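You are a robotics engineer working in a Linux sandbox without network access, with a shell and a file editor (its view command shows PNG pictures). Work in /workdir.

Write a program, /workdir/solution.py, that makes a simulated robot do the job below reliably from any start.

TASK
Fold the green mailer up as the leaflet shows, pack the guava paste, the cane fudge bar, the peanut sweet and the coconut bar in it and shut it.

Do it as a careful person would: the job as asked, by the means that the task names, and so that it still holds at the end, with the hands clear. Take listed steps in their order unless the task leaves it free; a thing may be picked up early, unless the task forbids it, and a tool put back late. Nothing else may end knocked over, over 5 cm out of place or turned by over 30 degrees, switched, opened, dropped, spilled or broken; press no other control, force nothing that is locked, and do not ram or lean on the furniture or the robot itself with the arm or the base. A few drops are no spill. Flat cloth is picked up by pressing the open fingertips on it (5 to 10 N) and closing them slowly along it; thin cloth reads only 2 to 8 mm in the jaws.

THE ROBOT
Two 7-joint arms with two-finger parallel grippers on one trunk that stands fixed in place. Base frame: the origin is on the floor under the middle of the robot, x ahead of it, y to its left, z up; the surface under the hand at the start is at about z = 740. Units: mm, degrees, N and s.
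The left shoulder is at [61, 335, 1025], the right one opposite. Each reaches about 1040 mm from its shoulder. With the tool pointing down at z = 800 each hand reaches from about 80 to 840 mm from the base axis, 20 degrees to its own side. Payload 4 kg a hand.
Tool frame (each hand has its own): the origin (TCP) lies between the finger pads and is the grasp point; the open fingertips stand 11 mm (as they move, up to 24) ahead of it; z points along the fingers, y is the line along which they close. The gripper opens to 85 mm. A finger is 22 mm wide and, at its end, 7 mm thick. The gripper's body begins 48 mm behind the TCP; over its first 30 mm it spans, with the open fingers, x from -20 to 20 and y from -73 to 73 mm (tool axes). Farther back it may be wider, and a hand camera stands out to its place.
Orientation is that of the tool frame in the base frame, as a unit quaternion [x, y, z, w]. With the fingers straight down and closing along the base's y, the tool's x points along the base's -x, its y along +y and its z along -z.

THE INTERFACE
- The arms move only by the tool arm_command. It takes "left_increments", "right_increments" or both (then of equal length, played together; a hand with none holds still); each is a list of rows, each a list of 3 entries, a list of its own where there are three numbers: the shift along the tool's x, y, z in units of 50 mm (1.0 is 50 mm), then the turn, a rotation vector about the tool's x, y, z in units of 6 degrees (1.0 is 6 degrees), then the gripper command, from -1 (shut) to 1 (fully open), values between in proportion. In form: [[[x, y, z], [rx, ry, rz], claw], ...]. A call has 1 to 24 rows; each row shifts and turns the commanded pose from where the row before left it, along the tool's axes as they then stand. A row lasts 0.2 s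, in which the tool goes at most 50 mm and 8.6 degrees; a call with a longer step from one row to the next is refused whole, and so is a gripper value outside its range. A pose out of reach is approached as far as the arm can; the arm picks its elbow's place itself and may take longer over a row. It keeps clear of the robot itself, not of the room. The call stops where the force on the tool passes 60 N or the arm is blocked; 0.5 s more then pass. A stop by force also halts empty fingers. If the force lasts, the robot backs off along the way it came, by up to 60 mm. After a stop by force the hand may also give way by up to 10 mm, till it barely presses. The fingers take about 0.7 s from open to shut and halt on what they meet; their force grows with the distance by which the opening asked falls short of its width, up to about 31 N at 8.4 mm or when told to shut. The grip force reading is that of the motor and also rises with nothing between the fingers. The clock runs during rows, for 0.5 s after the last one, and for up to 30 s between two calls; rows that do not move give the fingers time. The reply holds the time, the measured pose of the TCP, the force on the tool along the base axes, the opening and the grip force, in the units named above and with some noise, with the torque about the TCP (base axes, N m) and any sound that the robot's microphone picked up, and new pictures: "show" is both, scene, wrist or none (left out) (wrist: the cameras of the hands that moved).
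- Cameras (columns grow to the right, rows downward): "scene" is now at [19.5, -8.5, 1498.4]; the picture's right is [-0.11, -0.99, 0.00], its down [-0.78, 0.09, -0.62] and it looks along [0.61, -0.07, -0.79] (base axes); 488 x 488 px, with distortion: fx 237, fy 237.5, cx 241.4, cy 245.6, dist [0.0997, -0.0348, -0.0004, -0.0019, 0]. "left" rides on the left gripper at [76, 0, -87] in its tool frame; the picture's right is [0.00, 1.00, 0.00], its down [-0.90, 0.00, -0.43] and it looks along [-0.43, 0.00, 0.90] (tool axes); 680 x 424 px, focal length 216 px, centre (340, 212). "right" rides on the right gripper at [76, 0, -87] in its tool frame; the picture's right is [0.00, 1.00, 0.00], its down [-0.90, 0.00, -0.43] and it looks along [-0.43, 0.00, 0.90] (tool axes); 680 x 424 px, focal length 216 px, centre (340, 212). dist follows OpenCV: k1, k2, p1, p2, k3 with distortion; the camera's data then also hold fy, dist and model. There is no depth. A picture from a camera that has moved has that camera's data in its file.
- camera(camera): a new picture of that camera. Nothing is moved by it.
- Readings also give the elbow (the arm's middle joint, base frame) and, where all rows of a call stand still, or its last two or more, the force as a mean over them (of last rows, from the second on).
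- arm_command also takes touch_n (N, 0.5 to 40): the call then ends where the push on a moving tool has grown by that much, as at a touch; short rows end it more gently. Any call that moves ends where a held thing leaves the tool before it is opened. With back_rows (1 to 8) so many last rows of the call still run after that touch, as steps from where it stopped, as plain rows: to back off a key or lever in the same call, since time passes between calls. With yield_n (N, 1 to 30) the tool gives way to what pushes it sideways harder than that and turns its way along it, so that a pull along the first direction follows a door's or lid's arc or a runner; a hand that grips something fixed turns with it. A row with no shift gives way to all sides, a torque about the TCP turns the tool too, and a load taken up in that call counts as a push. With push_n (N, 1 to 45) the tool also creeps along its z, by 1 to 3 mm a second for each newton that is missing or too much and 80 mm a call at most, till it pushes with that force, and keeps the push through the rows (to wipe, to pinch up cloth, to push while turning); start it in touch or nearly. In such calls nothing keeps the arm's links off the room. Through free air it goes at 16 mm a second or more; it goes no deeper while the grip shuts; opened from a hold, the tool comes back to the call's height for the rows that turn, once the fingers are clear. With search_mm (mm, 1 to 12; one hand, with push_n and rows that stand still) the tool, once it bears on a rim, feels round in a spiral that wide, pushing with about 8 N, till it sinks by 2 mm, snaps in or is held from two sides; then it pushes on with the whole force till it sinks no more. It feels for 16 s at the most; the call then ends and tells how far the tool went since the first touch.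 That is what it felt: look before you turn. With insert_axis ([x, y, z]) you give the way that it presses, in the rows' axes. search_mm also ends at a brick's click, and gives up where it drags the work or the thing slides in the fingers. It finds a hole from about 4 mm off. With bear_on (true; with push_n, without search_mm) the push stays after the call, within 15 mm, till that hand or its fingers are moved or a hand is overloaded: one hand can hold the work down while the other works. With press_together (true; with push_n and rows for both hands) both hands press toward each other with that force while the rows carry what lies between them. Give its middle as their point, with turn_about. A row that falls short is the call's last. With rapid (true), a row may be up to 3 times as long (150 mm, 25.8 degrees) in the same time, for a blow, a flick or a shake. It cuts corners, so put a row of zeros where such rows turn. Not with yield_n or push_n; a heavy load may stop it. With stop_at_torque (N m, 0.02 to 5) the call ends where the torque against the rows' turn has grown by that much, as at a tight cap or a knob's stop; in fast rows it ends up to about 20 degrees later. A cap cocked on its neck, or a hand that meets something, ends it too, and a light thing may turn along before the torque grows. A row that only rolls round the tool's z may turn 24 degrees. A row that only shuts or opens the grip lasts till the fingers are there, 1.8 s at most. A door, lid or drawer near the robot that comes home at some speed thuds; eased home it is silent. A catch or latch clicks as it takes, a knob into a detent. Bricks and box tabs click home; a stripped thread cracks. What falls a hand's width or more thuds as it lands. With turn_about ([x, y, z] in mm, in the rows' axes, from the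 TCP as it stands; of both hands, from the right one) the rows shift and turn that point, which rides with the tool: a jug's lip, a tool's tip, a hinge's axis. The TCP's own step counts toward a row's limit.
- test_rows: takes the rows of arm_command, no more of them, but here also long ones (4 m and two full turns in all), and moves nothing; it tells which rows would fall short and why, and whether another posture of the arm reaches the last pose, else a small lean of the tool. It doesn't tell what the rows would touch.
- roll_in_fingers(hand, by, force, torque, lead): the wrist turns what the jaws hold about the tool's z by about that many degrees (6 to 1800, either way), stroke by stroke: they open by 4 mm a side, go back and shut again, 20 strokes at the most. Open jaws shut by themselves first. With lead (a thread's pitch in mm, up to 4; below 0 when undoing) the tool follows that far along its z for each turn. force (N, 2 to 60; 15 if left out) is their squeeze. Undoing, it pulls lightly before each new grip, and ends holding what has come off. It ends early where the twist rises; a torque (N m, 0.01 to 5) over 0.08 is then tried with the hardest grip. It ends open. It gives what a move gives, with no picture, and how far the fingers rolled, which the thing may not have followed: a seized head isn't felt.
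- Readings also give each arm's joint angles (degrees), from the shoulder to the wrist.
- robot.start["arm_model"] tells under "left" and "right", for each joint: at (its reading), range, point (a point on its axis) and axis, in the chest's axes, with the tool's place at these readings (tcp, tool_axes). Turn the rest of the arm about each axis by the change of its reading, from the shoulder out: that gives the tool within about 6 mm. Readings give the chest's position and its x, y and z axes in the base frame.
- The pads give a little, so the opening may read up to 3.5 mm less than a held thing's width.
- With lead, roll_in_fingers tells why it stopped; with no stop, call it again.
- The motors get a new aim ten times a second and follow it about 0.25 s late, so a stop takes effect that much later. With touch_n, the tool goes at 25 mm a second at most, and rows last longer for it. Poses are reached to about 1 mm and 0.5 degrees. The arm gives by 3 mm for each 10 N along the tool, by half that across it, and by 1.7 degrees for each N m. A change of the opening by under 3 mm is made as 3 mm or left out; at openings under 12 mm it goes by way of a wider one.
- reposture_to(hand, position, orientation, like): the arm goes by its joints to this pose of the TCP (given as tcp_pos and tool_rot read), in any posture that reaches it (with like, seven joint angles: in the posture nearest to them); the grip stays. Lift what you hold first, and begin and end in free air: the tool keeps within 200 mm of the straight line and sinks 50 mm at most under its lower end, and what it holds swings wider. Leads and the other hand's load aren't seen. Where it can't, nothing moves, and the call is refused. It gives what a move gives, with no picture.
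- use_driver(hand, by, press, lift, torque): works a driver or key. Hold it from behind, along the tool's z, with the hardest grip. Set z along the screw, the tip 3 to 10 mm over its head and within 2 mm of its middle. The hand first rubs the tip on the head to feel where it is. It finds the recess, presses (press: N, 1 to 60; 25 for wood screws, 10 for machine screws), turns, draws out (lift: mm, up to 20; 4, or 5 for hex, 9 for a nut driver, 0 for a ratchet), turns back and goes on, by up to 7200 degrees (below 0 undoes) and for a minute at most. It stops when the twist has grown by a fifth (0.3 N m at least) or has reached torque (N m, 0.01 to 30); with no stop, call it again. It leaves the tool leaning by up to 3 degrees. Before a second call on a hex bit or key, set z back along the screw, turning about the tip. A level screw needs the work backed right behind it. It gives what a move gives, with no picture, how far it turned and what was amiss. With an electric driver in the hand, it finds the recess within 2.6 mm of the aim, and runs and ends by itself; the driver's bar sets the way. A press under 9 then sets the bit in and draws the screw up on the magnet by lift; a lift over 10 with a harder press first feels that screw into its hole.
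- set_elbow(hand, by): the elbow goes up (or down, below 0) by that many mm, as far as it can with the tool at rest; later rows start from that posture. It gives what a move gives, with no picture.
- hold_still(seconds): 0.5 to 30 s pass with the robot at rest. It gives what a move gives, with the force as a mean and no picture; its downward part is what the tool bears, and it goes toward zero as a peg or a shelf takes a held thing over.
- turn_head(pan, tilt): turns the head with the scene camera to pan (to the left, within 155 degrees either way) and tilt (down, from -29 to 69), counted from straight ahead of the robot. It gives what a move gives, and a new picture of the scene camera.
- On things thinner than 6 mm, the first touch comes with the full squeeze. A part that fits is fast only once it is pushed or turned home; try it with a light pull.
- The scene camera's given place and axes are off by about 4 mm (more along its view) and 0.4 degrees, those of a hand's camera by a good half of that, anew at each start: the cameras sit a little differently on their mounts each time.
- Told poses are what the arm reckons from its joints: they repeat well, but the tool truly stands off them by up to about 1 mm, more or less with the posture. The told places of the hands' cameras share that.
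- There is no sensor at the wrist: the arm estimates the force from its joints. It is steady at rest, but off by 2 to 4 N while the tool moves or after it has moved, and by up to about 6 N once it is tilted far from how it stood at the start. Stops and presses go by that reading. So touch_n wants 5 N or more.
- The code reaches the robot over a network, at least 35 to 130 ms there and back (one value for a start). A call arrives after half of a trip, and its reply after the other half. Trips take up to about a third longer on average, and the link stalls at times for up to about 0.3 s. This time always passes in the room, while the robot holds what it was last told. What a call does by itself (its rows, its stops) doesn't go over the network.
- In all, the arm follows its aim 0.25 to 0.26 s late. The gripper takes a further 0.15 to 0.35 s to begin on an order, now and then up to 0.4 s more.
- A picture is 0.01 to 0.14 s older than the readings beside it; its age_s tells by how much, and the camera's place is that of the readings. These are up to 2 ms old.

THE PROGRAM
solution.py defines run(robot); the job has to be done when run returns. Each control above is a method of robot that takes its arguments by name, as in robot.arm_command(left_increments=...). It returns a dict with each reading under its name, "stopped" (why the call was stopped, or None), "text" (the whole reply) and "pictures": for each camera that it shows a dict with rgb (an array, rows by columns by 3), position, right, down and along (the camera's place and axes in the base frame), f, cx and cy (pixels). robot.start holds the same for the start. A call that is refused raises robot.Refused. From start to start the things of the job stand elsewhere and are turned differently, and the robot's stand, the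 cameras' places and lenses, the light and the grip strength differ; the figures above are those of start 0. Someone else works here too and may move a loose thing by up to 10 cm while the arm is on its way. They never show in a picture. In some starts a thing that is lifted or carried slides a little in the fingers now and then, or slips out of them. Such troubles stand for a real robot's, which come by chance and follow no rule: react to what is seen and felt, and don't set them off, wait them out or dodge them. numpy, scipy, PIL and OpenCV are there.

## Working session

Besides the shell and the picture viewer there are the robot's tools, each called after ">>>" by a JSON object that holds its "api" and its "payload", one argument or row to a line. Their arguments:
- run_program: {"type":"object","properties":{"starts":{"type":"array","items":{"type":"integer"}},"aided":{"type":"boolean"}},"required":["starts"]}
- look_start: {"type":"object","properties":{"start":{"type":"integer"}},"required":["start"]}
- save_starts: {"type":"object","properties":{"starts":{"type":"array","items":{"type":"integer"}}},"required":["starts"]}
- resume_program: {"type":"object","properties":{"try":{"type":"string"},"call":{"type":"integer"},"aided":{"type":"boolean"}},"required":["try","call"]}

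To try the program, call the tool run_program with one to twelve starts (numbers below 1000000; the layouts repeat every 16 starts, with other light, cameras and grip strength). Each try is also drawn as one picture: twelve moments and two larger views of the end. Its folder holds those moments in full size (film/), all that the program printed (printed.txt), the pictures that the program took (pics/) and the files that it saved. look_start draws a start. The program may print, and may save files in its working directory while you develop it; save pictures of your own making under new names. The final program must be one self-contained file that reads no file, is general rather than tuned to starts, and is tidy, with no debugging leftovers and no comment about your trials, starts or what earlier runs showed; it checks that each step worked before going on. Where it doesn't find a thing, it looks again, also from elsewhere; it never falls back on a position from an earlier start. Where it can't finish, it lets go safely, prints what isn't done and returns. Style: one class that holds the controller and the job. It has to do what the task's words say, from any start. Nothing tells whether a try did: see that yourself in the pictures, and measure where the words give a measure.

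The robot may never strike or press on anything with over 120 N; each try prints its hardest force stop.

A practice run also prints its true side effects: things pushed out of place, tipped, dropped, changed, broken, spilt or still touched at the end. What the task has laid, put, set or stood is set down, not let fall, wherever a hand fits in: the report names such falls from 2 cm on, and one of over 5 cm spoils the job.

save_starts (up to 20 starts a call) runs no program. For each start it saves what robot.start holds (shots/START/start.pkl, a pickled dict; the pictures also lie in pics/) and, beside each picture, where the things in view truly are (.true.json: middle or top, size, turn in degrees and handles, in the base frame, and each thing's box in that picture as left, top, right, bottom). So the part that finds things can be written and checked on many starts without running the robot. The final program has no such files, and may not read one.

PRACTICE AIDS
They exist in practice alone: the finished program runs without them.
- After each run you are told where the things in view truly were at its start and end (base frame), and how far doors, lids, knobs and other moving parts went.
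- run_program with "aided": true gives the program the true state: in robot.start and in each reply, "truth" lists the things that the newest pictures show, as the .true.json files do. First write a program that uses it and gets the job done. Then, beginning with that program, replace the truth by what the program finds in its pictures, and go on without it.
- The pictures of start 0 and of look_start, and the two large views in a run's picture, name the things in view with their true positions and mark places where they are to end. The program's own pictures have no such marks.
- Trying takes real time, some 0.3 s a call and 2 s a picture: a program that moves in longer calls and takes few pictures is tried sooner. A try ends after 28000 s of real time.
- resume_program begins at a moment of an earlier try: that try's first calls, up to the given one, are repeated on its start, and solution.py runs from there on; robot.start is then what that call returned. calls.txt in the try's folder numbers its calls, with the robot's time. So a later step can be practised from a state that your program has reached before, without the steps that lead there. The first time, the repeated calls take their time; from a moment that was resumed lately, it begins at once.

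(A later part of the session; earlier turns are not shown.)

View /workdir/tmp/m114.png

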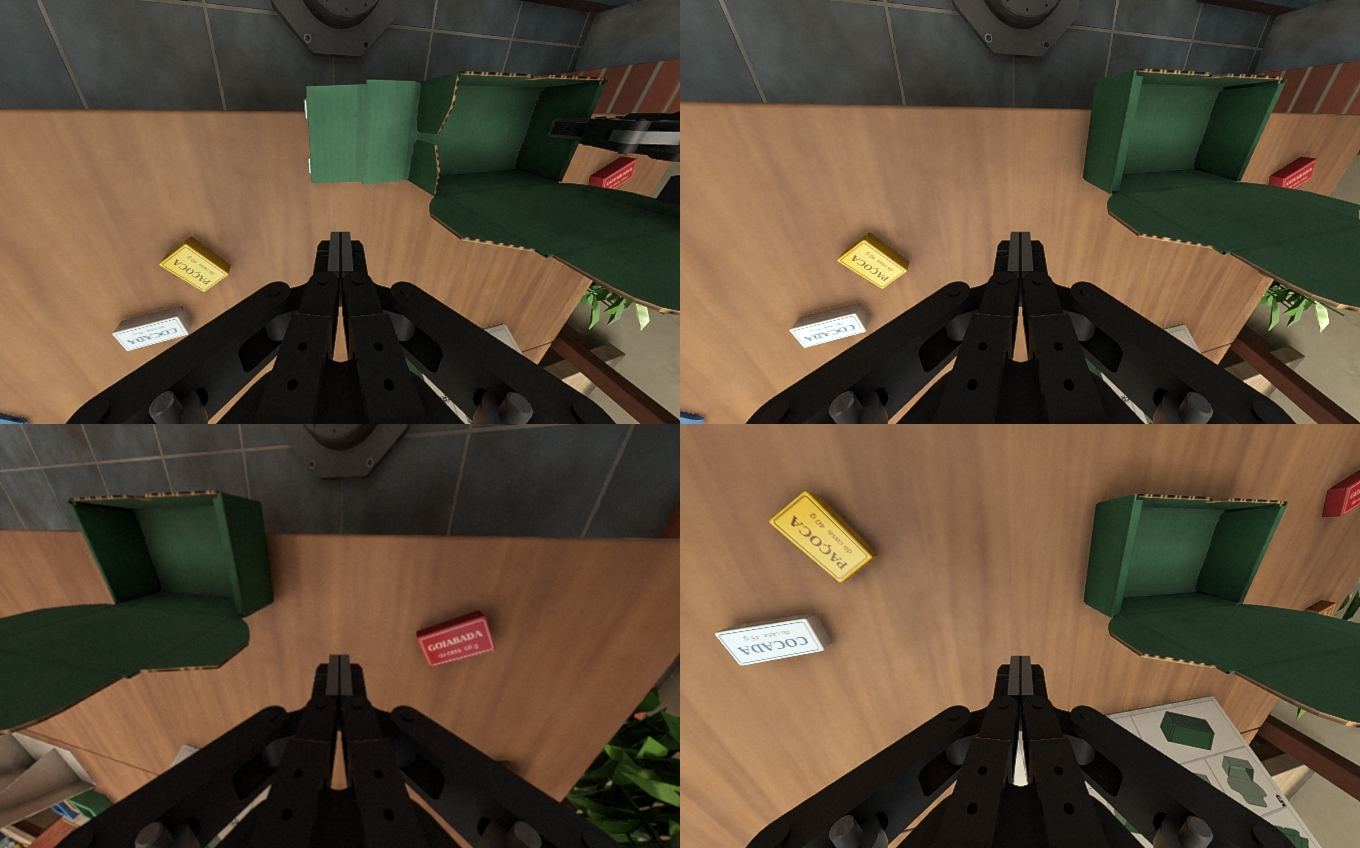

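>>> {"api": "run_program", "payload": {
  "starts": [120,121,122,123,1001,1002,1003,1004,1005,1006,1007,1008]
}}

```text
start 120: the program ran to its end; ended at 767 s after 445 calls; force stops 0; side effects: none; picture: runs/034_start120/film.png
truly, at the start (base frame, mm): green mailer middle [578.0, -11.0, 741.0], turned -53.0 degrees; guava paste middle [803.0, 299.0, 750.0], turned -64.0 degrees; green mailer inside top [582.0, -8.0, 743.0], turned -53.0 degrees; cane fudge bar middle [596.0, 225.0, 750.0], turned 68.0 degrees; peanut sweet middle [599.0, -327.0, 749.0], turned 136.0 degrees; coconut bar middle [471.0, -269.0, 749.0], turned -103.0 degrees; green mailer left inner wall middle [467.0, 139.0, 741.0], turned to 0.0 degrees (shut 90.0, open 0.0); green mailer left wall top middle [486.0, 113.0, 741.0], turned to 0.0 degrees (shut 90.0, open 0.0); green mailer left back ear middle [576.0, 129.0, 741.0], turned to 0.0 degrees (shut 90.0, open 0.0); green mailer left outer wall middle [505.0, 87.0, 741.0], turned to -0.0 degrees (shut 90.0, open 0.0); green mailer left lid wing middle [649.0, 171.0, 741.0], turned to 0.0 degrees (shut 90.0, open 0.0); green mailer left front ear middle [445.0, 32.0, 741.0], turned to -0.0 degrees (shut 90.0, open 0.0); green mailer back wall middle [645.0, 39.0, 741.0], turned to -0.0 degrees (shut 90.0, open 0.0); green mailer lid middle [710.0, 88.0, 741.0], turned to -0.0 degrees (shut 90.0, open 0.0); green mailer right front ear middle [581.0, -151.0, 741.0], turned to -0.0 degrees (shut 90.0, open 0.0); green mailer front wall middle [512.0, -60.0, 741.0], turned to 0.0 degrees (shut 90.0, open 0.0)
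truly, at the end (base frame, mm): green mailer right wall top middle [594.0, -93.0, 799.0], turned to 90.8 degrees (shut 90.0, open 0.0); green mailer left wall top middle [590.0, 87.0, 799.0], turned to 91.1 degrees (shut 90.0, open 0.0); green mailer right outer wall middle [594.0, -97.0, 771.0], turned to 89.5 degrees (shut 90.0, open 0.0); green mailer left outer wall middle [590.0, 90.0, 771.0], turned to 89.5 degrees (shut 90.0, open 0.0); green mailer right lid wing middle [595.0, -85.0, 776.0], turned to 88.9 degrees (shut 90.0, open 0.0); green mailer left lid wing middle [591.0, 79.0, 776.0], turned to 88.9 degrees (shut 90.0, open 0.0); green mailer right inner wall middle [594.0, -89.0, 771.0], turned to 88.5 degrees (shut 90.0, open 0.0); green mailer left inner wall middle [590.0, 83.0, 771.0], turned to 88.2 degrees (shut 90.0, open 0.0); green mailer lid middle [593.0, -3.0, 797.0], turned to 91.4 degrees (shut 90.0, open 0.0); green mailer back wall middle [646.0, -2.0, 771.0], turned to 91.1 degrees (shut 90.0, open 0.0); green mailer tuck flap middle [541.0, -4.0, 769.0], turned to 88.1 degrees (shut 90.0, open 0.0); green mailer front wall middle [538.0, -4.0, 770.0], turned to 89.3 degrees (shut 90.0, open 0.0); leaflet middle [961.0, -52.0, 873.0], turned -91.0 degrees
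truly, parts that move: green mailer left inner wall turns from 90 (shut) to 0 (open) degrees: 0 at the start, 0 to 109.1 on the way, 88.2 at the end; green mailer left wall top turns from 90 (shut) to 0 (open) degrees: 0 at the start, 0 to 95.6 on the way, 91.1 at the end; green mailer left back ear turns from 90 (shut) to 0 (open) degrees: 0 at the start, -27.9 to 169.8 on the way, 89.5 at the end; green mailer left outer wall turns from 90 (shut) to 0 (open) degrees: -0 at the start, -0 to 90.5 on the way, 89.5 at the end; green mailer left lid wing turns from 90 (shut) to 0 (open) degrees: 0 at the start, -1 to 92.4 on the way, 88.9 at the end; green mailer left front ear turns from 90 (shut) to 0 (open) degrees: -0 at the start, -24.9 to 171.5 on the way, 89.5 at the end; green mailer back wall turns from 90 (shut) to 0 (open) degrees: -0 at the start, -0.3 to 146.4 on the way, 91.1 at the end; green mailer lid turns from 90 (shut) to 0 (open) degrees: -0 at the start, -10.1 to 91.5 on the way, 91.4 at the end
Trouble in rolling the right side in: the side wall does not close
The mailer is folded, packed and shut.

start 121: the program ran to its end; ended at 669 s after 383 calls; force stops 0; side effects: none; picture: runs/034_start121/film.png
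truly, at the start (base frame, mm): green mailer middle [582.0, 45.0, 741.0], turned -85.0 degrees; guava paste middle [639.0, 301.0, 750.0], turned -105.0 degrees; green mailer inside top [586.0, 46.0, 743.0], turned -85.0 degrees; cane fudge bar middle [461.0, 252.0, 750.0], turned 164.0 degrees; peanut sweet middle [744.0, -169.0, 749.0], turned -25.0 degrees; coconut bar middle [766.0, -373.0, 749.0], turned 6.0 degrees; green mailer left front ear middle [491.0, 152.0, 741.0], turned to -0.0 degrees (shut 90.0, open 0.0); green mailer right inner wall middle [597.0, -141.0, 741.0], turned to 0.0 degrees (shut 90.0, open 0.0); green mailer front wall middle [499.0, 39.0, 741.0], turned to 0.0 degrees (shut 90.0, open 0.0); green mailer right front ear middle [509.0, -74.0, 741.0], turned to -0.0 degrees (shut 90.0, open 0.0); green mailer right wall top middle [594.0, -109.0, 741.0], turned to 0.0 degrees (shut 90.0, open 0.0); green mailer left outer wall middle [572.0, 167.0, 741.0], turned to -0.0 degrees (shut 90.0, open 0.0); green mailer left wall top middle [570.0, 200.0, 741.0], turned to 0.0 degrees (shut 90.0, open 0.0); green mailer left inner wall middle [567.0, 231.0, 741.0], turned to 0.0 degrees (shut 90.0, open 0.0); green mailer right outer wall middle [592.0, -77.0, 741.0], turned to -0.0 degrees (shut 90.0, open 0.0); green mailer left back ear middle [654.0, 165.0, 741.0], turned to 0.0 degrees (shut 90.0, open 0.0)
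truly, at the end (base frame, mm): green mailer left wall top middle [592.0, 91.0, 799.0], turned to 92.4 degrees (shut 90.0, open 0.0); green mailer right wall top middle [599.0, -90.0, 800.0], turned to 89.3 degrees (shut 90.0, open 0.0); green mailer left outer wall middle [592.0, 94.0, 771.0], turned to 89.5 degrees (shut 90.0, open 0.0); green mailer right outer wall middle [599.0, -93.0, 771.0], turned to 89.5 degrees (shut 90.0, open 0.0); green mailer left lid wing middle [593.0, 83.0, 776.0], turned to 88.9 degrees (shut 90.0, open 0.0); green mailer right lid wing middle [599.0, -82.0, 776.0], turned to 88.9 degrees (shut 90.0, open 0.0); green mailer left inner wall middle [592.0, 87.0, 771.0], turned to 86.9 degrees (shut 90.0, open 0.0); green mailer right inner wall middle [598.0, -86.0, 771.0], turned to 90.0 degrees (shut 90.0, open 0.0); green mailer lid middle [596.0, 0.0, 797.0], turned to 91.5 degrees (shut 90.0, open 0.0); green mailer back wall middle [649.0, 2.0, 771.0], turned to 91.1 degrees (shut 90.0, open 0.0); green mailer tuck flap middle [544.0, -2.0, 769.0], turned to 88.1 degrees (shut 90.0, open 0.0); green mailer front wall middle [541.0, -2.0, 770.0], turned to 89.3 degrees (shut 90.0, open 0.0); leaflet middle [951.0, -74.0, 873.0], turned -88.0 degrees
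truly, parts that move: green mailer left front ear turns from 90 (shut) to 0 (open) degrees: -0 at the start, -27.4 to 171.3 on the way, 89.5 at the end; green mailer right inner wall turns from 90 (shut) to 0 (open) degrees: 0 at the start, 0 to 108.5 on the way, 90 at the end; green mailer front wall turns from 90 (shut) to 0 (open) degrees: 0 at the start, -2.9 to 146.1 on the way, 89.3 at the end; green mailer right front ear turns from 90 (shut) to 0 (open) degrees: -0 at the start, -27.4 to 171 on the way, 89.5 at the end; green mailer right wall top turns from 90 (shut) to 0 (open) degrees: 0 at the start, 0 to 99.2 on the way, 89.3 at the end; green mailer left outer wall turns from 90 (shut) to 0 (open) degrees: -0 at the start, -0 to 90.5 on the way, 89.5 at the end; green mailer left wall top turns from 90 (shut) to 0 (open) degrees: 0 at the start, 0 to 97.7 on the way, 92.4 at the end; green mailer left inner wall turns from 90 (shut) to 0 (open) degrees: 0 at the start, 0 to 108.9 on the way, 86.9 at the end
The mailer is folded, packed and shut.

start 122: the program ran to its end; ended at 641 s after 356 calls; force stops 0; side effects: none; picture: runs/034_start122/film.png
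truly, at the start (base frame, mm): green mailer middle [569.0, -45.0, 741.0], turned -87.0 degrees; guava paste middle [524.0, 336.0, 750.0], turned -89.0 degrees; green mailer inside top [573.0, -44.0, 743.0], turned -87.0 degrees; cane fudge bar middle [772.0, 323.0, 750.0], turned -90.0 degrees; peanut sweet middle [505.0, -361.0, 749.0], turned 149.0 degrees; coconut bar middle [772.0, -266.0, 749.0], turned 136.0 degrees; green mailer right inner wall middle [580.0, -231.0, 741.0], turned to 0.0 degrees (shut 90.0, open 0.0); green mailer right wall top middle [578.0, -199.0, 741.0], turned to 0.0 degrees (shut 90.0, open 0.0); green mailer right outer wall middle [576.0, -167.0, 741.0], turned to -0.0 degrees (shut 90.0, open 0.0); green mailer right front ear middle [494.0, -163.0, 741.0], turned to -0.0 degrees (shut 90.0, open 0.0); green mailer right back ear middle [657.0, -154.0, 741.0], turned to 0.0 degrees (shut 90.0, open 0.0); green mailer left inner wall middle [559.0, 142.0, 741.0], turned to 0.0 degrees (shut 90.0, open 0.0); green mailer left wall top middle [561.0, 110.0, 741.0], turned to 0.0 degrees (shut 90.0, open 0.0); green mailer left outer wall middle [563.0, 78.0, 741.0], turned to -0.0 degrees (shut 90.0, open 0.0); green mailer left front ear middle [482.0, 64.0, 741.0], turned to -0.0 degrees (shut 90.0, open 0.0); green mailer right lid wing middle [740.0, -139.0, 741.0], turned to 0.0 degrees (shut 90.0, open 0.0)
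truly, at the end (base frame, mm): green mailer right wall top middle [596.0, -92.0, 800.0], turned to 89.8 degrees (shut 90.0, open 0.0); green mailer left wall top middle [591.0, 88.0, 800.0], turned to 88.6 degrees (shut 90.0, open 0.0); green mailer right outer wall middle [596.0, -95.0, 771.0], turned to 89.5 degrees (shut 90.0, open 0.0); green mailer left outer wall middle [590.0, 92.0, 771.0], turned to 89.5 degrees (shut 90.0, open 0.0); green mailer right lid wing middle [597.0, -84.0, 776.0], turned to 88.9 degrees (shut 90.0, open 0.0); green mailer left lid wing middle [592.0, 80.0, 776.0], turned to 88.9 degrees (shut 90.0, open 0.0); green mailer right inner wall middle [596.0, -88.0, 771.0], turned to 89.5 degrees (shut 90.0, open 0.0); green mailer left inner wall middle [591.0, 84.0, 771.0], turned to 90.7 degrees (shut 90.0, open 0.0); green mailer lid middle [594.0, -2.0, 797.0], turned to 91.5 degrees (shut 90.0, open 0.0); green mailer back wall middle [647.0, 0.0, 771.0], turned to 91.0 degrees (shut 90.0, open 0.0); green mailer tuck flap middle [542.0, -3.0, 769.0], turned to 88.1 degrees (shut 90.0, open 0.0); green mailer front wall middle [539.0, -4.0, 770.0], turned to 89.3 degrees (shut 90.0, open 0.0); leaflet middle [956.0, 18.0, 873.0], turned -90.0 degrees
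truly, parts that move: green mailer right inner wall turns from 90 (shut) to 0 (open) degrees: 0 at the start, 0 to 105.8 on the way, 89.5 at the end; green mailer right wall top turns from 90 (shut) to 0 (open) degrees: 0 at the start, 0 to 99.1 on the way, 89.8 at the end; green mailer right outer wall turns from 90 (shut) to 0 (open) degrees: -0 at the start, -0 to 90.4 on the way, 89.5 at the end; green mailer right front ear turns from 90 (shut) to 0 (open) degrees: -0 at the start, -26.8 to 171.7 on the way, 89.5 at the end; green mailer right back ear turns from 90 (shut) to 0 (open) degrees: 0 at the start, -27.6 to 169.6 on the way, 89.5 at the end; green mailer left inner wall turns from 90 (shut) to 0 (open) degrees: 0 at the start, 0 to 108.7 on the way, 90.7 at the end; green mailer left wall top turns from 90 (shut) to 0 (open) degrees: 0 at the start, 0 to 95.6 on the way, 88.6 at the end; green mailer left outer wall turns from 90 (shut) to 0 (open) degrees: -0 at the start, -0 to 90.5 on the way, 89.5 at the end
The mailer is folded, packed and shut.

start 123: the program ran to its end; ended at 756 s after 460 calls; force stops 0; side effects: none; picture: runs/034_start123/film.png
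truly, at the start (base frame, mm): green mailer middle [570.0, -106.0, 741.0], turned -111.0 degrees; guava paste middle [833.0, 140.0, 750.0], turned -118.0 degrees; green mailer inside top [574.0, -107.0, 743.0], turned -111.0 degrees; cane fudge bar middle [632.0, 192.0, 750.0], turned -99.0 degrees; peanut sweet middle [635.0, -471.0, 749.0], turned -76.0 degrees; coconut bar middle [829.0, -419.0, 749.0], turned 19.0 degrees; green mailer right inner wall middle [503.0, -280.0, 741.0], turned to 0.0 degrees (shut 90.0, open 0.0); green mailer right wall top middle [514.0, -250.0, 741.0], turned to 0.0 degrees (shut 90.0, open 0.0); green mailer right outer wall middle [526.0, -220.0, 741.0], turned to -0.0 degrees (shut 90.0, open 0.0); green mailer right back ear middle [605.0, -241.0, 741.0], turned to 0.0 degrees (shut 90.0, open 0.0); green mailer left front ear middle [535.0, 30.0, 741.0], turned to -0.0 degrees (shut 90.0, open 0.0); green mailer right front ear middle [453.0, -182.0, 741.0], turned to -0.0 degrees (shut 90.0, open 0.0); green mailer right lid wing middle [687.0, -262.0, 741.0], turned to 0.0 degrees (shut 90.0, open 0.0); green mailer left inner wall middle [638.0, 68.0, 741.0], turned to 0.0 degrees (shut 90.0, open 0.0); green mailer left wall top middle [626.0, 39.0, 741.0], turned to 0.0 degrees (shut 90.0, open 0.0); green mailer left outer wall middle [615.0, 8.0, 741.0], turned to -0.0 degrees (shut 90.0, open 0.0)
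truly, at the end (base frame, mm): green mailer right wall top middle [596.0, -90.0, 800.0], turned to 85.5 degrees (shut 90.0, open 0.0); green mailer left wall top middle [589.0, 91.0, 800.0], turned to 83.9 degrees (shut 90.0, open 0.0); green mailer right outer wall middle [597.0, -93.0, 771.0], turned to 89.5 degrees (shut 90.0, open 0.0); green mailer left outer wall middle [588.0, 94.0, 771.0], turned to 89.5 degrees (shut 90.0, open 0.0); green mailer right lid wing middle [597.0, -82.0, 776.0], turned to 88.9 degrees (shut 90.0, open 0.0); green mailer left lid wing middle [590.0, 83.0, 776.0], turned to 88.9 degrees (shut 90.0, open 0.0); green mailer right inner wall middle [596.0, -86.0, 772.0], turned to 93.7 degrees (shut 90.0, open 0.0); green mailer left inner wall middle [589.0, 87.0, 772.0], turned to 95.4 degrees (shut 90.0, open 0.0); green mailer lid middle [593.0, 0.0, 797.0], turned to 91.5 degrees (shut 90.0, open 0.0); green mailer back wall middle [646.0, 3.0, 771.0], turned to 91.0 degrees (shut 90.0, open 0.0); green mailer tuck flap middle [541.0, -2.0, 769.0], turned to 88.0 degrees (shut 90.0, open 0.0); green mailer front wall middle [538.0, -2.0, 770.0], turned to 89.3 degrees (shut 90.0, open 0.0); leaflet middle [1012.0, -93.0, 873.0], turned -89.0 degrees
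truly, parts that move: green mailer right inner wall turns from 90 (shut) to 0 (open) degrees: 0 at the start, 0 to 108.4 on the way, 93.7 at the end; green mailer right wall top turns from 90 (shut) to 0 (open) degrees: 0 at the start, 0 to 99 on the way, 85.5 at the end; green mailer right outer wall turns from 90 (shut) to 0 (open) degrees: -0 at the start, -0 to 90.5 on the way, 89.5 at the end; green mailer right back ear turns from 90 (shut) to 0 (open) degrees: 0 at the start, -27.3 to 167.6 on the way, 89.5 at the end; green mailer left front ear turns from 90 (shut) to 0 (open) degrees: -0 at the start, -24.1 to 171.9 on the way, 89.5 at the end; green mailer right front ear turns from 90 (shut) to 0 (open) degrees: -0 at the start, -24.1 to 172 on the way, 89.5 at the end; green mailer right lid wing turns from 90 (shut) to 0 (open) degrees: 0 at the start, 0 to 93.2 on the way, 88.9 at the end; green mailer left inner wall turns from 90 (shut) to 0 (open) degrees: 0 at the start, 0 to 109.3 on the way, 95.4 at the end
Trouble in moving the box back from the edge: it found no way there; nothing moved
Trouble in clearing the hands: it found no way there; nothing moved
The mailer is folded, packed and shut.

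start 1001: the program ran to its end; ended at 631 s after 367 calls; force stops 0; side effects: none; picture: runs/034_start1001/film.png
truly, at the start (base frame, mm): green mailer middle [582.0, 45.0, 741.0], turned -85.0 degrees; guava paste middle [639.0, 301.0, 750.0], turned -105.0 degrees; green mailer inside top [586.0, 46.0, 743.0], turned -85.0 degrees; cane fudge bar middle [461.0, 252.0, 750.0], turned 164.0 degrees; peanut sweet middle [744.0, -169.0, 749.0], turned -25.0 degrees; coconut bar middle [766.0, -373.0, 749.0], turned 6.0 degrees; green mailer left inner wall middle [567.0, 231.0, 741.0], turned to 0.0 degrees (shut 90.0, open 0.0); green mailer left wall top middle [570.0, 200.0, 741.0], turned to 0.0 degrees (shut 90.0, open 0.0); green mailer left outer wall middle [572.0, 167.0, 741.0], turned to -0.0 degrees (shut 90.0, open 0.0); green mailer left front ear middle [491.0, 152.0, 741.0], turned to -0.0 degrees (shut 90.0, open 0.0); green mailer left back ear middle [654.0, 165.0, 741.0], turned to 0.0 degrees (shut 90.0, open 0.0); green mailer right inner wall middle [597.0, -141.0, 741.0], turned to 0.0 degrees (shut 90.0, open 0.0); green mailer right front ear middle [509.0, -74.0, 741.0], turned to -0.0 degrees (shut 90.0, open 0.0); green mailer right wall top middle [594.0, -109.0, 741.0], turned to 0.0 degrees (shut 90.0, open 0.0); green mailer left lid wing middle [738.0, 161.0, 741.0], turned to 0.0 degrees (shut 90.0, open 0.0); green mailer right outer wall middle [592.0, -77.0, 741.0], turned to -0.0 degrees (shut 90.0, open 0.0)
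truly, at the end (base frame, mm): green mailer right wall top middle [597.0, -90.0, 800.0], turned to 87.2 degrees (shut 90.0, open 0.0); green mailer left wall top middle [591.0, 90.0, 800.0], turned to 87.9 degrees (shut 90.0, open 0.0); green mailer right outer wall middle [597.0, -94.0, 771.0], turned to 89.5 degrees (shut 90.0, open 0.0); green mailer left outer wall middle [591.0, 93.0, 771.0], turned to 89.5 degrees (shut 90.0, open 0.0); green mailer right lid wing middle [598.0, -83.0, 776.0], turned to 88.9 degrees (shut 90.0, open 0.0); green mailer left lid wing middle [592.0, 82.0, 776.0], turned to 88.9 degrees (shut 90.0, open 0.0); green mailer right inner wall middle [597.0, -87.0, 771.0], turned to 92.1 degrees (shut 90.0, open 0.0); green mailer left inner wall middle [591.0, 86.0, 771.0], turned to 91.4 degrees (shut 90.0, open 0.0); green mailer lid middle [595.0, 0.0, 797.0], turned to 91.5 degrees (shut 90.0, open 0.0); green mailer back wall middle [648.0, 2.0, 771.0], turned to 91.0 degrees (shut 90.0, open 0.0); green mailer tuck flap middle [543.0, -2.0, 769.0], turned to 88.0 degrees (shut 90.0, open 0.0); green mailer front wall middle [540.0, -2.0, 770.0], turned to 89.3 degrees (shut 90.0, open 0.0); leaflet middle [951.0, -74.0, 873.0], turned -88.0 degrees
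truly, parts that move: green mailer left inner wall turns from 90 (shut) to 0 (open) degrees: 0 at the start, 0 to 108.9 on the way, 91.4 at the end; green mailer left wall top turns from 90 (shut) to 0 (open) degrees: 0 at the start, 0 to 95.6 on the way, 87.9 at the end; green mailer left outer wall turns from 90 (shut) to 0 (open) degrees: -0 at the start, -0 to 90.5 on the way, 89.5 at the end; green mailer left front ear turns from 90 (shut) to 0 (open) degrees: -0 at the start, -27.7 to 169.8 on the way, 89.5 at the end; green mailer left back ear turns from 90 (shut) to 0 (open) degrees: 0 at the start, -27 to 168.5 on the way, 89.5 at the end; green mailer right inner wall turns from 90 (shut) to 0 (open) degrees: 0 at the start, 0 to 104.9 on the way, 92.1 at the end; green mailer right front ear turns from 90 (shut) to 0 (open) degrees: -0 at the start, -27.7 to 170.8 on the way, 89.5 at the end; green mailer right wall top turns from 90 (shut) to 0 (open) degrees: 0 at the start, 0 to 99 on the way, 87.2 at the end
The mailer is folded, packed and shut.

start 1002: the program ran to its end; ended at 653 s after 357 calls; force stops 0; side effects: none; picture: runs/034_start1002/film.png
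truly, at the start (base frame, mm): green mailer middle [569.0, -45.0, 741.0], turned -87.0 degrees; guava paste middle [524.0, 336.0, 750.0], turned -89.0 degrees; green mailer inside top [573.0, -44.0, 743.0], turned -87.0 degrees; cane fudge bar middle [772.0, 323.0, 750.0], turned -90.0 degrees; peanut sweet middle [505.0, -361.0, 749.0], turned 149.0 degrees; coconut bar middle [772.0, -266.0, 749.0], turned 136.0 degrees; green mailer right front ear middle [494.0, -163.0, 741.0], turned to -0.0 degrees (shut 90.0, open 0.0); green mailer front wall middle [487.0, -49.0, 741.0], turned to 0.0 degrees (shut 90.0, open 0.0); green mailer right outer wall middle [576.0, -167.0, 741.0], turned to -0.0 degrees (shut 90.0, open 0.0); green mailer left front ear middle [482.0, 64.0, 741.0], turned to -0.0 degrees (shut 90.0, open 0.0); green mailer right wall top middle [578.0, -199.0, 741.0], turned to 0.0 degrees (shut 90.0, open 0.0); green mailer right inner wall middle [580.0, -231.0, 741.0], turned to 0.0 degrees (shut 90.0, open 0.0); green mailer left inner wall middle [559.0, 142.0, 741.0], turned to 0.0 degrees (shut 90.0, open 0.0); green mailer left wall top middle [561.0, 110.0, 741.0], turned to 0.0 degrees (shut 90.0, open 0.0); green mailer left outer wall middle [563.0, 78.0, 741.0], turned to -0.0 degrees (shut 90.0, open 0.0); green mailer right back ear middle [657.0, -154.0, 741.0], turned to 0.0 degrees (shut 90.0, open 0.0)
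truly, at the end (base frame, mm): green mailer left wall top middle [589.0, 95.0, 800.0], turned to 85.3 degrees (shut 90.0, open 0.0); green mailer right wall top middle [593.0, -86.0, 799.0], turned to 92.5 degrees (shut 90.0, open 0.0); green mailer left outer wall middle [589.0, 98.0, 771.0], turned to 89.5 degrees (shut 90.0, open 0.0); green mailer left lid wing middle [590.0, 87.0, 776.0], turned to 88.9 degrees (shut 90.0, open 0.0); green mailer right outer wall middle [593.0, -89.0, 771.0], turned to 89.5 degrees (shut 90.0, open 0.0); green mailer right lid wing middle [593.0, -78.0, 776.0], turned to 88.9 degrees (shut 90.0, open 0.0); green mailer left inner wall middle [589.0, 91.0, 772.0], turned to 94.0 degrees (shut 90.0, open 0.0); green mailer right inner wall middle [593.0, -82.0, 771.0], turned to 86.8 degrees (shut 90.0, open 0.0); green mailer lid middle [592.0, 5.0, 797.0], turned to 91.5 degrees (shut 90.0, open 0.0); green mailer back wall middle [644.0, 6.0, 771.0], turned to 91.1 degrees (shut 90.0, open 0.0); green mailer tuck flap middle [540.0, 4.0, 769.0], turned to 88.1 degrees (shut 90.0, open 0.0); green mailer front wall middle [537.0, 4.0, 770.0], turned to 89.3 degrees (shut 90.0, open 0.0); leaflet middle [956.0, 18.0, 873.0], turned -90.0 degrees
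truly, parts that move: green mailer right front ear turns from 90 (shut) to 0 (open) degrees: -0 at the start, -27.9 to 169.6 on the way, 89.5 at the end; green mailer front wall turns from 90 (shut) to 0 (open) degrees: 0 at the start, -2.9 to 146.8 on the way, 89.3 at the end; green mailer right outer wall turns from 90 (shut) to 0 (open) degrees: -0 at the start, -0 to 90.4 on the way, 89.5 at the end; green mailer left front ear turns from 90 (shut) to 0 (open) degrees: -0 at the start, -27.9 to 172 on the way, 89.5 at the end; green mailer right wall top turns from 90 (shut) to 0 (open) degrees: 0 at the start, 0 to 99.1 on the way, 92.5 at the end; green mailer right inner wall turns from 90 (shut) to 0 (open) degrees: 0 at the start, 0 to 107.4 on the way, 86.8 at the end; green mailer left inner wall turns from 90 (shut) to 0 (open) degrees: 0 at the start, 0 to 108.5 on the way, 94 at the end; green mailer left wall top turns from 90 (shut) to 0 (open) degrees: 0 at the start, 0 to 95.3 on the way, 85.3 at the end
The mailer is folded, packed and shut.

start 1003: the program ran to its end; ended at 285 s after 198 calls; force stops 0; side effects: none; picture: runs/034_start1003/film.png
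truly, at the start (base frame, mm): green mailer middle [570.0, -106.0, 741.0], turned -111.0 degrees; guava paste middle [833.0, 140.0, 750.0], turned -118.0 degrees; green mailer inside top [574.0, -107.0, 743.0], turned -111.0 degrees; cane fudge bar middle [632.0, 192.0, 750.0], turned -99.0 degrees; peanut sweet middle [635.0, -471.0, 749.0], turned -76.0 degrees; coconut bar middle [829.0, -419.0, 749.0], turned 19.0 degrees; green mailer right inner wall middle [503.0, -280.0, 741.0], turned to 0.0 degrees (shut 90.0, open 0.0); green mailer left front ear middle [535.0, 30.0, 741.0], turned to -0.0 degrees (shut 90.0, open 0.0); green mailer right wall top middle [514.0, -250.0, 741.0], turned to 0.0 degrees (shut 90.0, open 0.0); green mailer left inner wall middle [638.0, 68.0, 741.0], turned to 0.0 degrees (shut 90.0, open 0.0); green mailer left wall top middle [626.0, 39.0, 741.0], turned to 0.0 degrees (shut 90.0, open 0.0); green mailer right outer wall middle [526.0, -220.0, 741.0], turned to -0.0 degrees (shut 90.0, open 0.0); green mailer right back ear middle [605.0, -241.0, 741.0], turned to 0.0 degrees (shut 90.0, open 0.0); green mailer left outer wall middle [615.0, 8.0, 741.0], turned to -0.0 degrees (shut 90.0, open 0.0); green mailer right front ear middle [453.0, -182.0, 741.0], turned to -0.0 degrees (shut 90.0, open 0.0); green mailer right lid wing middle [687.0, -262.0, 741.0], turned to 0.0 degrees (shut 90.0, open 0.0)
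truly, at the end (base frame, mm): green mailer middle [479.0, -44.0, 792.0], turned -79.0 degrees; guava paste middle [730.0, 260.0, 750.0], turned -118.0 degrees; green mailer inside top [482.0, -43.0, 789.0], turned -79.0 degrees; cane fudge bar middle [631.0, 300.0, 750.0], turned -99.0 degrees; peanut sweet middle [635.0, -471.0, 749.0], turned -76.0 degrees; coconut bar middle [649.0, -370.0, 749.0], turned 19.0 degrees; green mailer right front ear middle [467.0, -162.0, 866.0], turned to 0.2 degrees (shut 90.0, open 0.0); green mailer right inner wall middle [516.0, -227.0, 792.0], turned to -0.0 degrees (shut 90.0, open 0.0); green mailer right wall top middle [509.0, -195.0, 792.0], turned to 0.0 degrees (shut 90.0, open 0.0); green mailer right outer wall middle [503.0, -164.0, 792.0], turned to 0.7 degrees (shut 90.0, open 0.0); green mailer left inner wall middle [444.0, 140.0, 792.0], turned to -0.0 degrees (shut 90.0, open 0.0); green mailer left front ear middle [424.0, 61.0, 866.0], turned to -1.5 degrees (shut 90.0, open 0.0); green mailer front wall middle [445.0, -50.0, 867.0], turned to -1.3 degrees (shut 90.0, open 0.0); green mailer left wall top middle [450.0, 109.0, 792.0], turned to 0.1 degrees (shut 90.0, open 0.0); green mailer right back ear middle [550.0, -146.0, 742.0], turned to -1.4 degrees (shut 90.0, open 0.0); green mailer left outer wall middle [456.0, 77.0, 792.0], turned to -0.0 degrees (shut 90.0, open 0.0)
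truly, parts that move: green mailer right inner wall turns from 90 (shut) to 0 (open) degrees: 0 at the start, 0 to 0 on the way, -0 at the end; green mailer left front ear turns from 90 (shut) to 0 (open) degrees: -0 at the start, -1.5 to -0 on the way, -1.5 at the end; green mailer right wall top turns from 90 (shut) to 0 (open) degrees: 0 at the start, 0 to 0.1 on the way, 0 at the end; green mailer left inner wall turns from 90 (shut) to 0 (open) degrees: 0 at the start, 0 to 0 on the way, -0 at the end; green mailer left wall top turns from 90 (shut) to 0 (open) degrees: 0 at the start, 0 to 0.1 on the way, 0.1 at the end; green mailer right outer wall turns from 90 (shut) to 0 (open) degrees: -0 at the start, -0 to 0.7 on the way, 0.7 at the end; green mailer right back ear turns from 90 (shut) to 0 (open) degrees: 0 at the start, -27.9 to 0 on the way, -1.4 at the end; green mailer left outer wall turns from 90 (shut) to 0 (open) degrees: -0 at the start, -0 to 0.8 on the way, -0 at the end
Trouble in raising the back wall: the mailer is not seen clearly
Trouble in clearing the hands: a pose is out of reach
Trouble in raising the back wall: the mailer is not seen clearly
Trouble in raising the back wall: the mailer is not seen clearly
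Not done: raising the back wall; raising the front wall; turning the right ears in; turning the left ears in; squaring the walls; sliding the box out; rolling the left side in; rolling the right side in; moving the box back from the edge; packing the sweets; shutting the lid

start 1004: the program ran to its end; ended at 767 s after 519 calls; force stops 0; side effects: none; picture: runs/034_start1004/film.png
truly, at the start (base frame, mm): green mailer middle [676.0, -17.0, 741.0], turned 64.0 degrees; guava paste middle [493.0, 349.0, 750.0], turned -164.0 degrees; green mailer inside top [672.0, -15.0, 743.0], turned 64.0 degrees; cane fudge bar middle [612.0, 362.0, 750.0], turned -180.0 degrees; peanut sweet middle [726.0, -359.0, 749.0], turned -144.0 degrees; coconut bar middle [580.0, -304.0, 749.0], turned 105.0 degrees; green mailer right lid wing middle [572.0, 148.0, 741.0], turned to 0.0 degrees (shut 90.0, open 0.0); green mailer tuck flap middle [458.0, 88.0, 741.0], turned to -0.0 degrees (shut 90.0, open 0.0); green mailer lid middle [528.0, 54.0, 741.0], turned to -0.0 degrees (shut 90.0, open 0.0); green mailer right back ear middle [652.0, 121.0, 741.0], turned to 0.0 degrees (shut 90.0, open 0.0); green mailer left inner wall middle [594.0, -185.0, 741.0], turned to 0.0 degrees (shut 90.0, open 0.0); green mailer left wall top middle [608.0, -157.0, 741.0], turned to 0.0 degrees (shut 90.0, open 0.0); green mailer left back ear middle [553.0, -84.0, 741.0], turned to 0.0 degrees (shut 90.0, open 0.0); green mailer back wall middle [601.0, 19.0, 741.0], turned to -0.0 degrees (shut 90.0, open 0.0); green mailer left outer wall middle [622.0, -127.0, 741.0], turned to -0.0 degrees (shut 90.0, open 0.0); green mailer left lid wing middle [482.0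, -38.0, 741.0], turned to 0.0 degrees (shut 90.0, open 0.0)
truly, at the end (base frame, mm): green mailer middle [590.0, 0.0, 741.0], turned -89.0 degrees; green mailer right wall top middle [592.0, -90.0, 800.0], turned to 89.6 degrees (shut 90.0, open 0.0); green mailer left wall top middle [587.0, 90.0, 800.0], turned to 84.8 degrees (shut 90.0, open 0.0); green mailer right lid wing middle [592.0, -82.0, 783.0], turned to 88.7 degrees (shut 90.0, open 0.0); green mailer left lid wing middle [589.0, 82.0, 783.0], turned to 88.7 degrees (shut 90.0, open 0.0); green mailer right outer wall middle [592.0, -94.0, 771.0], turned to 89.5 degrees (shut 90.0, open 0.0); green mailer left outer wall middle [587.0, 94.0, 771.0], turned to 89.5 degrees (shut 90.0, open 0.0); green mailer lid middle [593.0, 0.0, 804.0], turned to 86.5 degrees (shut 90.0, open 0.0); green mailer back wall middle [644.0, 1.0, 771.0], turned to 88.3 degrees (shut 90.0, open 0.0); green mailer tuck flap middle [540.0, -1.0, 783.0], turned to 92.0 degrees (shut 90.0, open 0.0); green mailer front wall middle [535.0, -1.0, 770.0], turned to 89.0 degrees (shut 90.0, open 0.0); leaflet middle [959.0, 84.0, 873.0], turned -91.0 degrees
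truly, parts that move: green mailer right lid wing turns from 90 (shut) to 0 (open) degrees: 0 at the start, 0 to 92.3 on the way, 88.7 at the end; green mailer tuck flap turns from 90 (shut) to 0 (open) degrees: -0 at the start, -0 to 113.2 on the way, 92 at the end; green mailer lid turns from 90 (shut) to 0 (open) degrees: -0 at the start, -10.5 to 86.8 on the way, 86.5 at the end; green mailer right back ear turns from 90 (shut) to 0 (open) degrees: 0 at the start, -27.7 to 170.5 on the way, 89.5 at the end; green mailer left inner wall turns from 90 (shut) to 0 (open) degrees: 0 at the start, 0 to 108.9 on the way, 94.5 at the end; green mailer left wall top turns from 90 (shut) to 0 (open) degrees: 0 at the start, 0 to 95.9 on the way, 84.8 at the end; green mailer left back ear turns from 90 (shut) to 0 (open) degrees: 0 at the start, -27.7 to 169.6 on the way, 89.5 at the end; green mailer back wall turns from 90 (shut) to 0 (open) degrees: -0 at the start, -0.2 to 146.2 on the way, 88.3 at the end
Trouble in moving the box back from the edge: it found no way there; nothing moved
Trouble in clearing the hands: it found no way there; nothing moved
The mailer is folded, packed and shut.

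start 1005: the program ran to its end; ended at 632 s after 390 calls; force stops 0; side effects: none; picture: runs/034_start1005/film.png
truly, at the start (base frame, mm): green mailer middle [543.0, -45.0, 741.0], turned -76.0 degrees; guava paste middle [697.0, 325.0, 750.0], turned 16.0 degrees; green mailer inside top [546.0, -44.0, 743.0], turned -76.0 degrees; cane fudge bar middle [565.0, 278.0, 750.0], turned 42.0 degrees; peanut sweet middle [735.0, -254.0, 749.0], turned 109.0 degrees; coconut bar middle [631.0, -357.0, 749.0], turned 172.0 degrees; green mailer right front ear middle [491.0, -175.0, 741.0], turned to -0.0 degrees (shut 90.0, open 0.0); green mailer right wall top middle [580.0, -195.0, 741.0], turned to 0.0 degrees (shut 90.0, open 0.0); green mailer right inner wall middle [587.0, -226.0, 741.0], turned to 0.0 degrees (shut 90.0, open 0.0); green mailer right outer wall middle [572.0, -164.0, 741.0], turned to -0.0 degrees (shut 90.0, open 0.0); green mailer left inner wall middle [498.0, 136.0, 741.0], turned to 0.0 degrees (shut 90.0, open 0.0); green mailer front wall middle [462.0, -65.0, 741.0], turned to 0.0 degrees (shut 90.0, open 0.0); green mailer left wall top middle [505.0, 106.0, 741.0], turned to 0.0 degrees (shut 90.0, open 0.0); green mailer right back ear middle [649.0, -135.0, 741.0], turned to 0.0 degrees (shut 90.0, open 0.0); green mailer left outer wall middle [513.0, 74.0, 741.0], turned to -0.0 degrees (shut 90.0, open 0.0); green mailer left back ear middle [594.0, 85.0, 741.0], turned to 0.0 degrees (shut 90.0, open 0.0)
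truly, at the end (base frame, mm): green mailer left wall top middle [587.0, 90.0, 800.0], turned to 87.4 degrees (shut 90.0, open 0.0); green mailer right wall top middle [591.0, -91.0, 799.0], turned to 93.5 degrees (shut 90.0, open 0.0); green mailer left lid wing middle [587.0, 82.0, 784.0], turned to 88.7 degrees (shut 90.0, open 0.0); green mailer right lid wing middle [590.0, -83.0, 784.0], turned to 88.7 degrees (shut 90.0, open 0.0); green mailer left outer wall middle [587.0, 93.0, 771.0], turned to 89.5 degrees (shut 90.0, open 0.0); green mailer right outer wall middle [591.0, -94.0, 771.0], turned to 89.5 degrees (shut 90.0, open 0.0); green mailer lid middle [591.0, 0.0, 805.0], turned to 84.9 degrees (shut 90.0, open 0.0); green mailer back wall middle [643.0, 1.0, 771.0], turned to 89.6 degrees (shut 90.0, open 0.0); green mailer tuck flap middle [539.0, -1.0, 784.0], turned to 93.6 degrees (shut 90.0, open 0.0); green mailer front wall middle [535.0, -1.0, 770.0], turned to 88.8 degrees (shut 90.0, open 0.0); leaflet middle [952.0, -51.0, 873.0], turned -86.0 degrees
truly, parts that move: green mailer right front ear turns from 90 (shut) to 0 (open) degrees: -0 at the start, -25.3 to 170.7 on the way, 89.5 at the end; green mailer right wall top turns from 90 (shut) to 0 (open) degrees: 0 at the start, 0 to 99.1 on the way, 93.5 at the end; green mailer right inner wall turns from 90 (shut) to 0 (open) degrees: 0 at the start, 0 to 109.2 on the way, 85.8 at the end; green mailer right outer wall turns from 90 (shut) to 0 (open) degrees: -0 at the start, -0 to 90.4 on the way, 89.5 at the end; green mailer left inner wall turns from 90 (shut) to 0 (open) degrees: 0 at the start, 0 to 108.6 on the way, 91.9 at the end; green mailer front wall turns from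 90 (shut) to 0 (open) degrees: 0 at the start, -2.7 to 145.4 on the way, 88.8 at the end; green mailer left wall top turns from 90 (shut) to 0 (open) degrees: 0 at the start, 0 to 97.1 on the way, 87.4 at the end; green mailer right back ear turns from 90 (shut) to 0 (open) degrees: 0 at the start, -26.4 to 170.4 on the way, 89.5 at the end
The mailer is folded, packed and shut.

start 1006: the program ran to its end; ended at 659 s after 375 calls; force stops 0; side effects: none; picture: runs/034_start1006/film.png
truly, at the start (base frame, mm): green mailer middle [588.0, -120.0, 741.0], turned -85.0 degrees; guava paste middle [763.0, 356.0, 750.0], turned 135.0 degrees; green mailer inside top [592.0, -120.0, 743.0], turned -85.0 degrees; cane fudge bar middle [690.0, 219.0, 750.0], turned 77.0 degrees; peanut sweet middle [570.0, -425.0, 749.0], turned -34.0 degrees; coconut bar middle [772.0, -330.0, 749.0], turned -166.0 degrees; green mailer left inner wall middle [572.0, 66.0, 741.0], turned to 0.0 degrees (shut 90.0, open 0.0); green mailer right front ear middle [516.0, -240.0, 741.0], turned to -0.0 degrees (shut 90.0, open 0.0); green mailer left wall top middle [575.0, 34.0, 741.0], turned to 0.0 degrees (shut 90.0, open 0.0); green mailer right wall top middle [600.0, -274.0, 741.0], turned to 0.0 degrees (shut 90.0, open 0.0); green mailer right inner wall middle [603.0, -306.0, 741.0], turned to 0.0 degrees (shut 90.0, open 0.0); green mailer right outer wall middle [598.0, -242.0, 741.0], turned to -0.0 degrees (shut 90.0, open 0.0); green mailer left outer wall middle [577.0, 2.0, 741.0], turned to -0.0 degrees (shut 90.0, open 0.0); green mailer left front ear middle [497.0, -14.0, 741.0], turned to -0.0 degrees (shut 90.0, open 0.0); green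 mailer front wall middle [505.0, -127.0, 741.0], turned to 0.0 degrees (shut 90.0, open 0.0); green mailer left back ear middle [660.0, 0.0, 741.0], turned to 0.0 degrees (shut 90.0, open 0.0)
truly, at the end (base frame, mm): green mailer right wall top middle [598.0, -92.0, 799.0], turned to 90.8 degrees (shut 90.0, open 0.0); green mailer left wall top middle [592.0, 88.0, 800.0], turned to 86.5 degrees (shut 90.0, open 0.0); green mailer right outer wall middle [599.0, -96.0, 771.0], turned to 89.5 degrees (shut 90.0, open 0.0); green mailer left outer wall middle [592.0, 91.0, 771.0], turned to 89.5 degrees (shut 90.0, open 0.0); green mailer right lid wing middle [599.0, -84.0, 776.0], turned to 88.9 degrees (shut 90.0, open 0.0); green mailer left lid wing middle [594.0, 80.0, 776.0], turned to 88.9 degrees (shut 90.0, open 0.0); green mailer right inner wall middle [598.0, -88.0, 771.0], turned to 88.5 degrees (shut 90.0, open 0.0); green mailer left inner wall middle [593.0, 84.0, 771.0], turned to 92.7 degrees (shut 90.0, open 0.0); green mailer lid middle [596.0, -2.0, 797.0], turned to 91.5 degrees (shut 90.0, open 0.0); green mailer back wall middle [649.0, 0.0, 771.0], turned to 91.0 degrees (shut 90.0, open 0.0); green mailer tuck flap middle [544.0, -4.0, 769.0], turned to 88.0 degrees (shut 90.0, open 0.0); green mailer front wall middle [541.0, -4.0, 770.0], turned to 89.3 degrees (shut 90.0, open 0.0); leaflet middle [998.0, 57.0, 873.0], turned -94.0 degrees
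truly, parts that move: green mailer left inner wall turns from 90 (shut) to 0 (open) degrees: 0 at the start, 0 to 108.6 on the way, 92.7 at the end; green mailer right front ear turns from 90 (shut) to 0 (open) degrees: -0 at the start, -24.3 to 171.7 on the way, 89.5 at the end; green mailer left wall top turns from 90 (shut) to 0 (open) degrees: 0 at the start, 0 to 93.3 on the way, 86.5 at the end; green mailer right wall top turns from 90 (shut) to 0 (open) degrees: 0 at the start, 0 to 98.8 on the way, 90.8 at the end; green mailer right inner wall turns from 90 (shut) to 0 (open) degrees: 0 at the start, 0 to 108.4 on the way, 88.5 at the end; green mailer right outer wall turns from 90 (shut) to 0 (open) degrees: -0 at the start, -0 to 90.4 on the way, 89.5 at the end; green mailer left outer wall turns from 90 (shut) to 0 (open) degrees: -0 at the start, -0 to 90.6 on the way, 89.5 at the end; green mailer left front ear turns from 90 (shut) to 0 (open) degrees: -0 at the start, -24.3 to 172 on the way, 89.5 at the end
The mailer is folded, packed and shut.

start 1007: the program ran to its end; ended at 412 s after 254 calls; force stops 0; side effects: sweet box on the floor; picture: runs/034_start1007/film.png
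truly, at the start (base frame, mm): green mailer middle [541.0, 6.0, 741.0], turned -79.0 degrees; guava paste middle [537.0, 399.0, 750.0], turned -30.0 degrees; green mailer inside top [545.0, 7.0, 743.0], turned -79.0 degrees; cane fudge bar middle [763.0, 331.0, 750.0], turned 125.0 degrees; peanut sweet middle [688.0, -266.0, 749.0], turned -7.0 degrees; coconut bar middle [482.0, -349.0, 749.0], turned 2.0 degrees; green mailer left inner wall middle [505.0, 189.0, 741.0], turned to 0.0 degrees (shut 90.0, open 0.0); green mailer right inner wall middle [577.0, -177.0, 741.0], turned to 0.0 degrees (shut 90.0, open 0.0); green mailer right front ear middle [483.0, -121.0, 741.0], turned to -0.0 degrees (shut 90.0, open 0.0); green mailer left wall top middle [511.0, 158.0, 741.0], turned to 0.0 degrees (shut 90.0, open 0.0); green mailer right wall top middle [571.0, -146.0, 741.0], turned to 0.0 degrees (shut 90.0, open 0.0); green mailer right outer wall middle [564.0, -114.0, 741.0], turned to -0.0 degrees (shut 90.0, open 0.0); green mailer left outer wall middle [518.0, 126.0, 741.0], turned to -0.0 degrees (shut 90.0, open 0.0); green mailer left front ear middle [439.0, 102.0, 741.0], turned to -0.0 degrees (shut 90.0, open 0.0); green mailer left back ear middle [599.0, 133.0, 741.0], turned to 0.0 degrees (shut 90.0, open 0.0); green mailer right back ear middle [643.0, -90.0, 741.0], turned to 0.0 degrees (shut 90.0, open 0.0)
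truly, at the end (base frame, mm): green mailer middle [291.0, -157.0, 1.0], turned -137.0 degrees; guava paste middle [537.0, 399.0, 750.0], turned -30.0 degrees; green mailer inside top [294.0, -160.0, 3.0], turned -137.0 degrees; cane fudge bar middle [672.0, 360.0, 750.0], turned 125.0 degrees; peanut sweet middle [730.0, -329.0, 749.0], turned -6.0 degrees; coconut bar middle [482.0, -349.0, 749.0], turned 2.0 degrees; clothes brush middle [560.0, -620.0, 755.0], turned -82.0 degrees
truly, parts that move: green mailer left inner wall turns from 90 (shut) to 0 (open) degrees: 0 at the start, 0 to 108.5 on the way, 91.8 at the end; green mailer right inner wall turns from 90 (shut) to 0 (open) degrees: 0 at the start, 0 to 89.9 on the way, 52.8 at the end; green mailer right front ear turns from 90 (shut) to 0 (open) degrees: -0 at the start, -25.8 to 171.7 on the way, 88.4 at the end; green mailer left wall top turns from 90 (shut) to 0 (open) degrees: 0 at the start, 0 to 94.3 on the way, 87.5 at the end; green mailer right wall top turns from 90 (shut) to 0 (open) degrees: 0 at the start, 0 to 99.1 on the way, 54.7 at the end; green mailer right outer wall turns from 90 (shut) to 0 (open) degrees: -0 at the start, -0 to 90.3 on the way, 51.6 at the end; green mailer left outer wall turns from 90 (shut) to 0 (open) degrees: -0 at the start, -0 to 90.5 on the way, 89.5 at the end; green mailer left front ear turns from 90 (shut) to 0 (open) degrees: -0 at the start, -25.8 to 171.5 on the way, 89.4 at the end
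Trouble in rolling the right side in: the side wall does not close
Trouble in rolling the right side in: the mailer is not seen clearly
Trouble in rolling the right side in: the mailer is not seen clearly
Not done: rolling the right side in; moving the box back from the edge; packing the sweets; shutting the lid

start 1008: the program ran to its end; ended at 733 s after 480 calls; force stops 0; side effects: none; picture: runs/034_start1008/film.png
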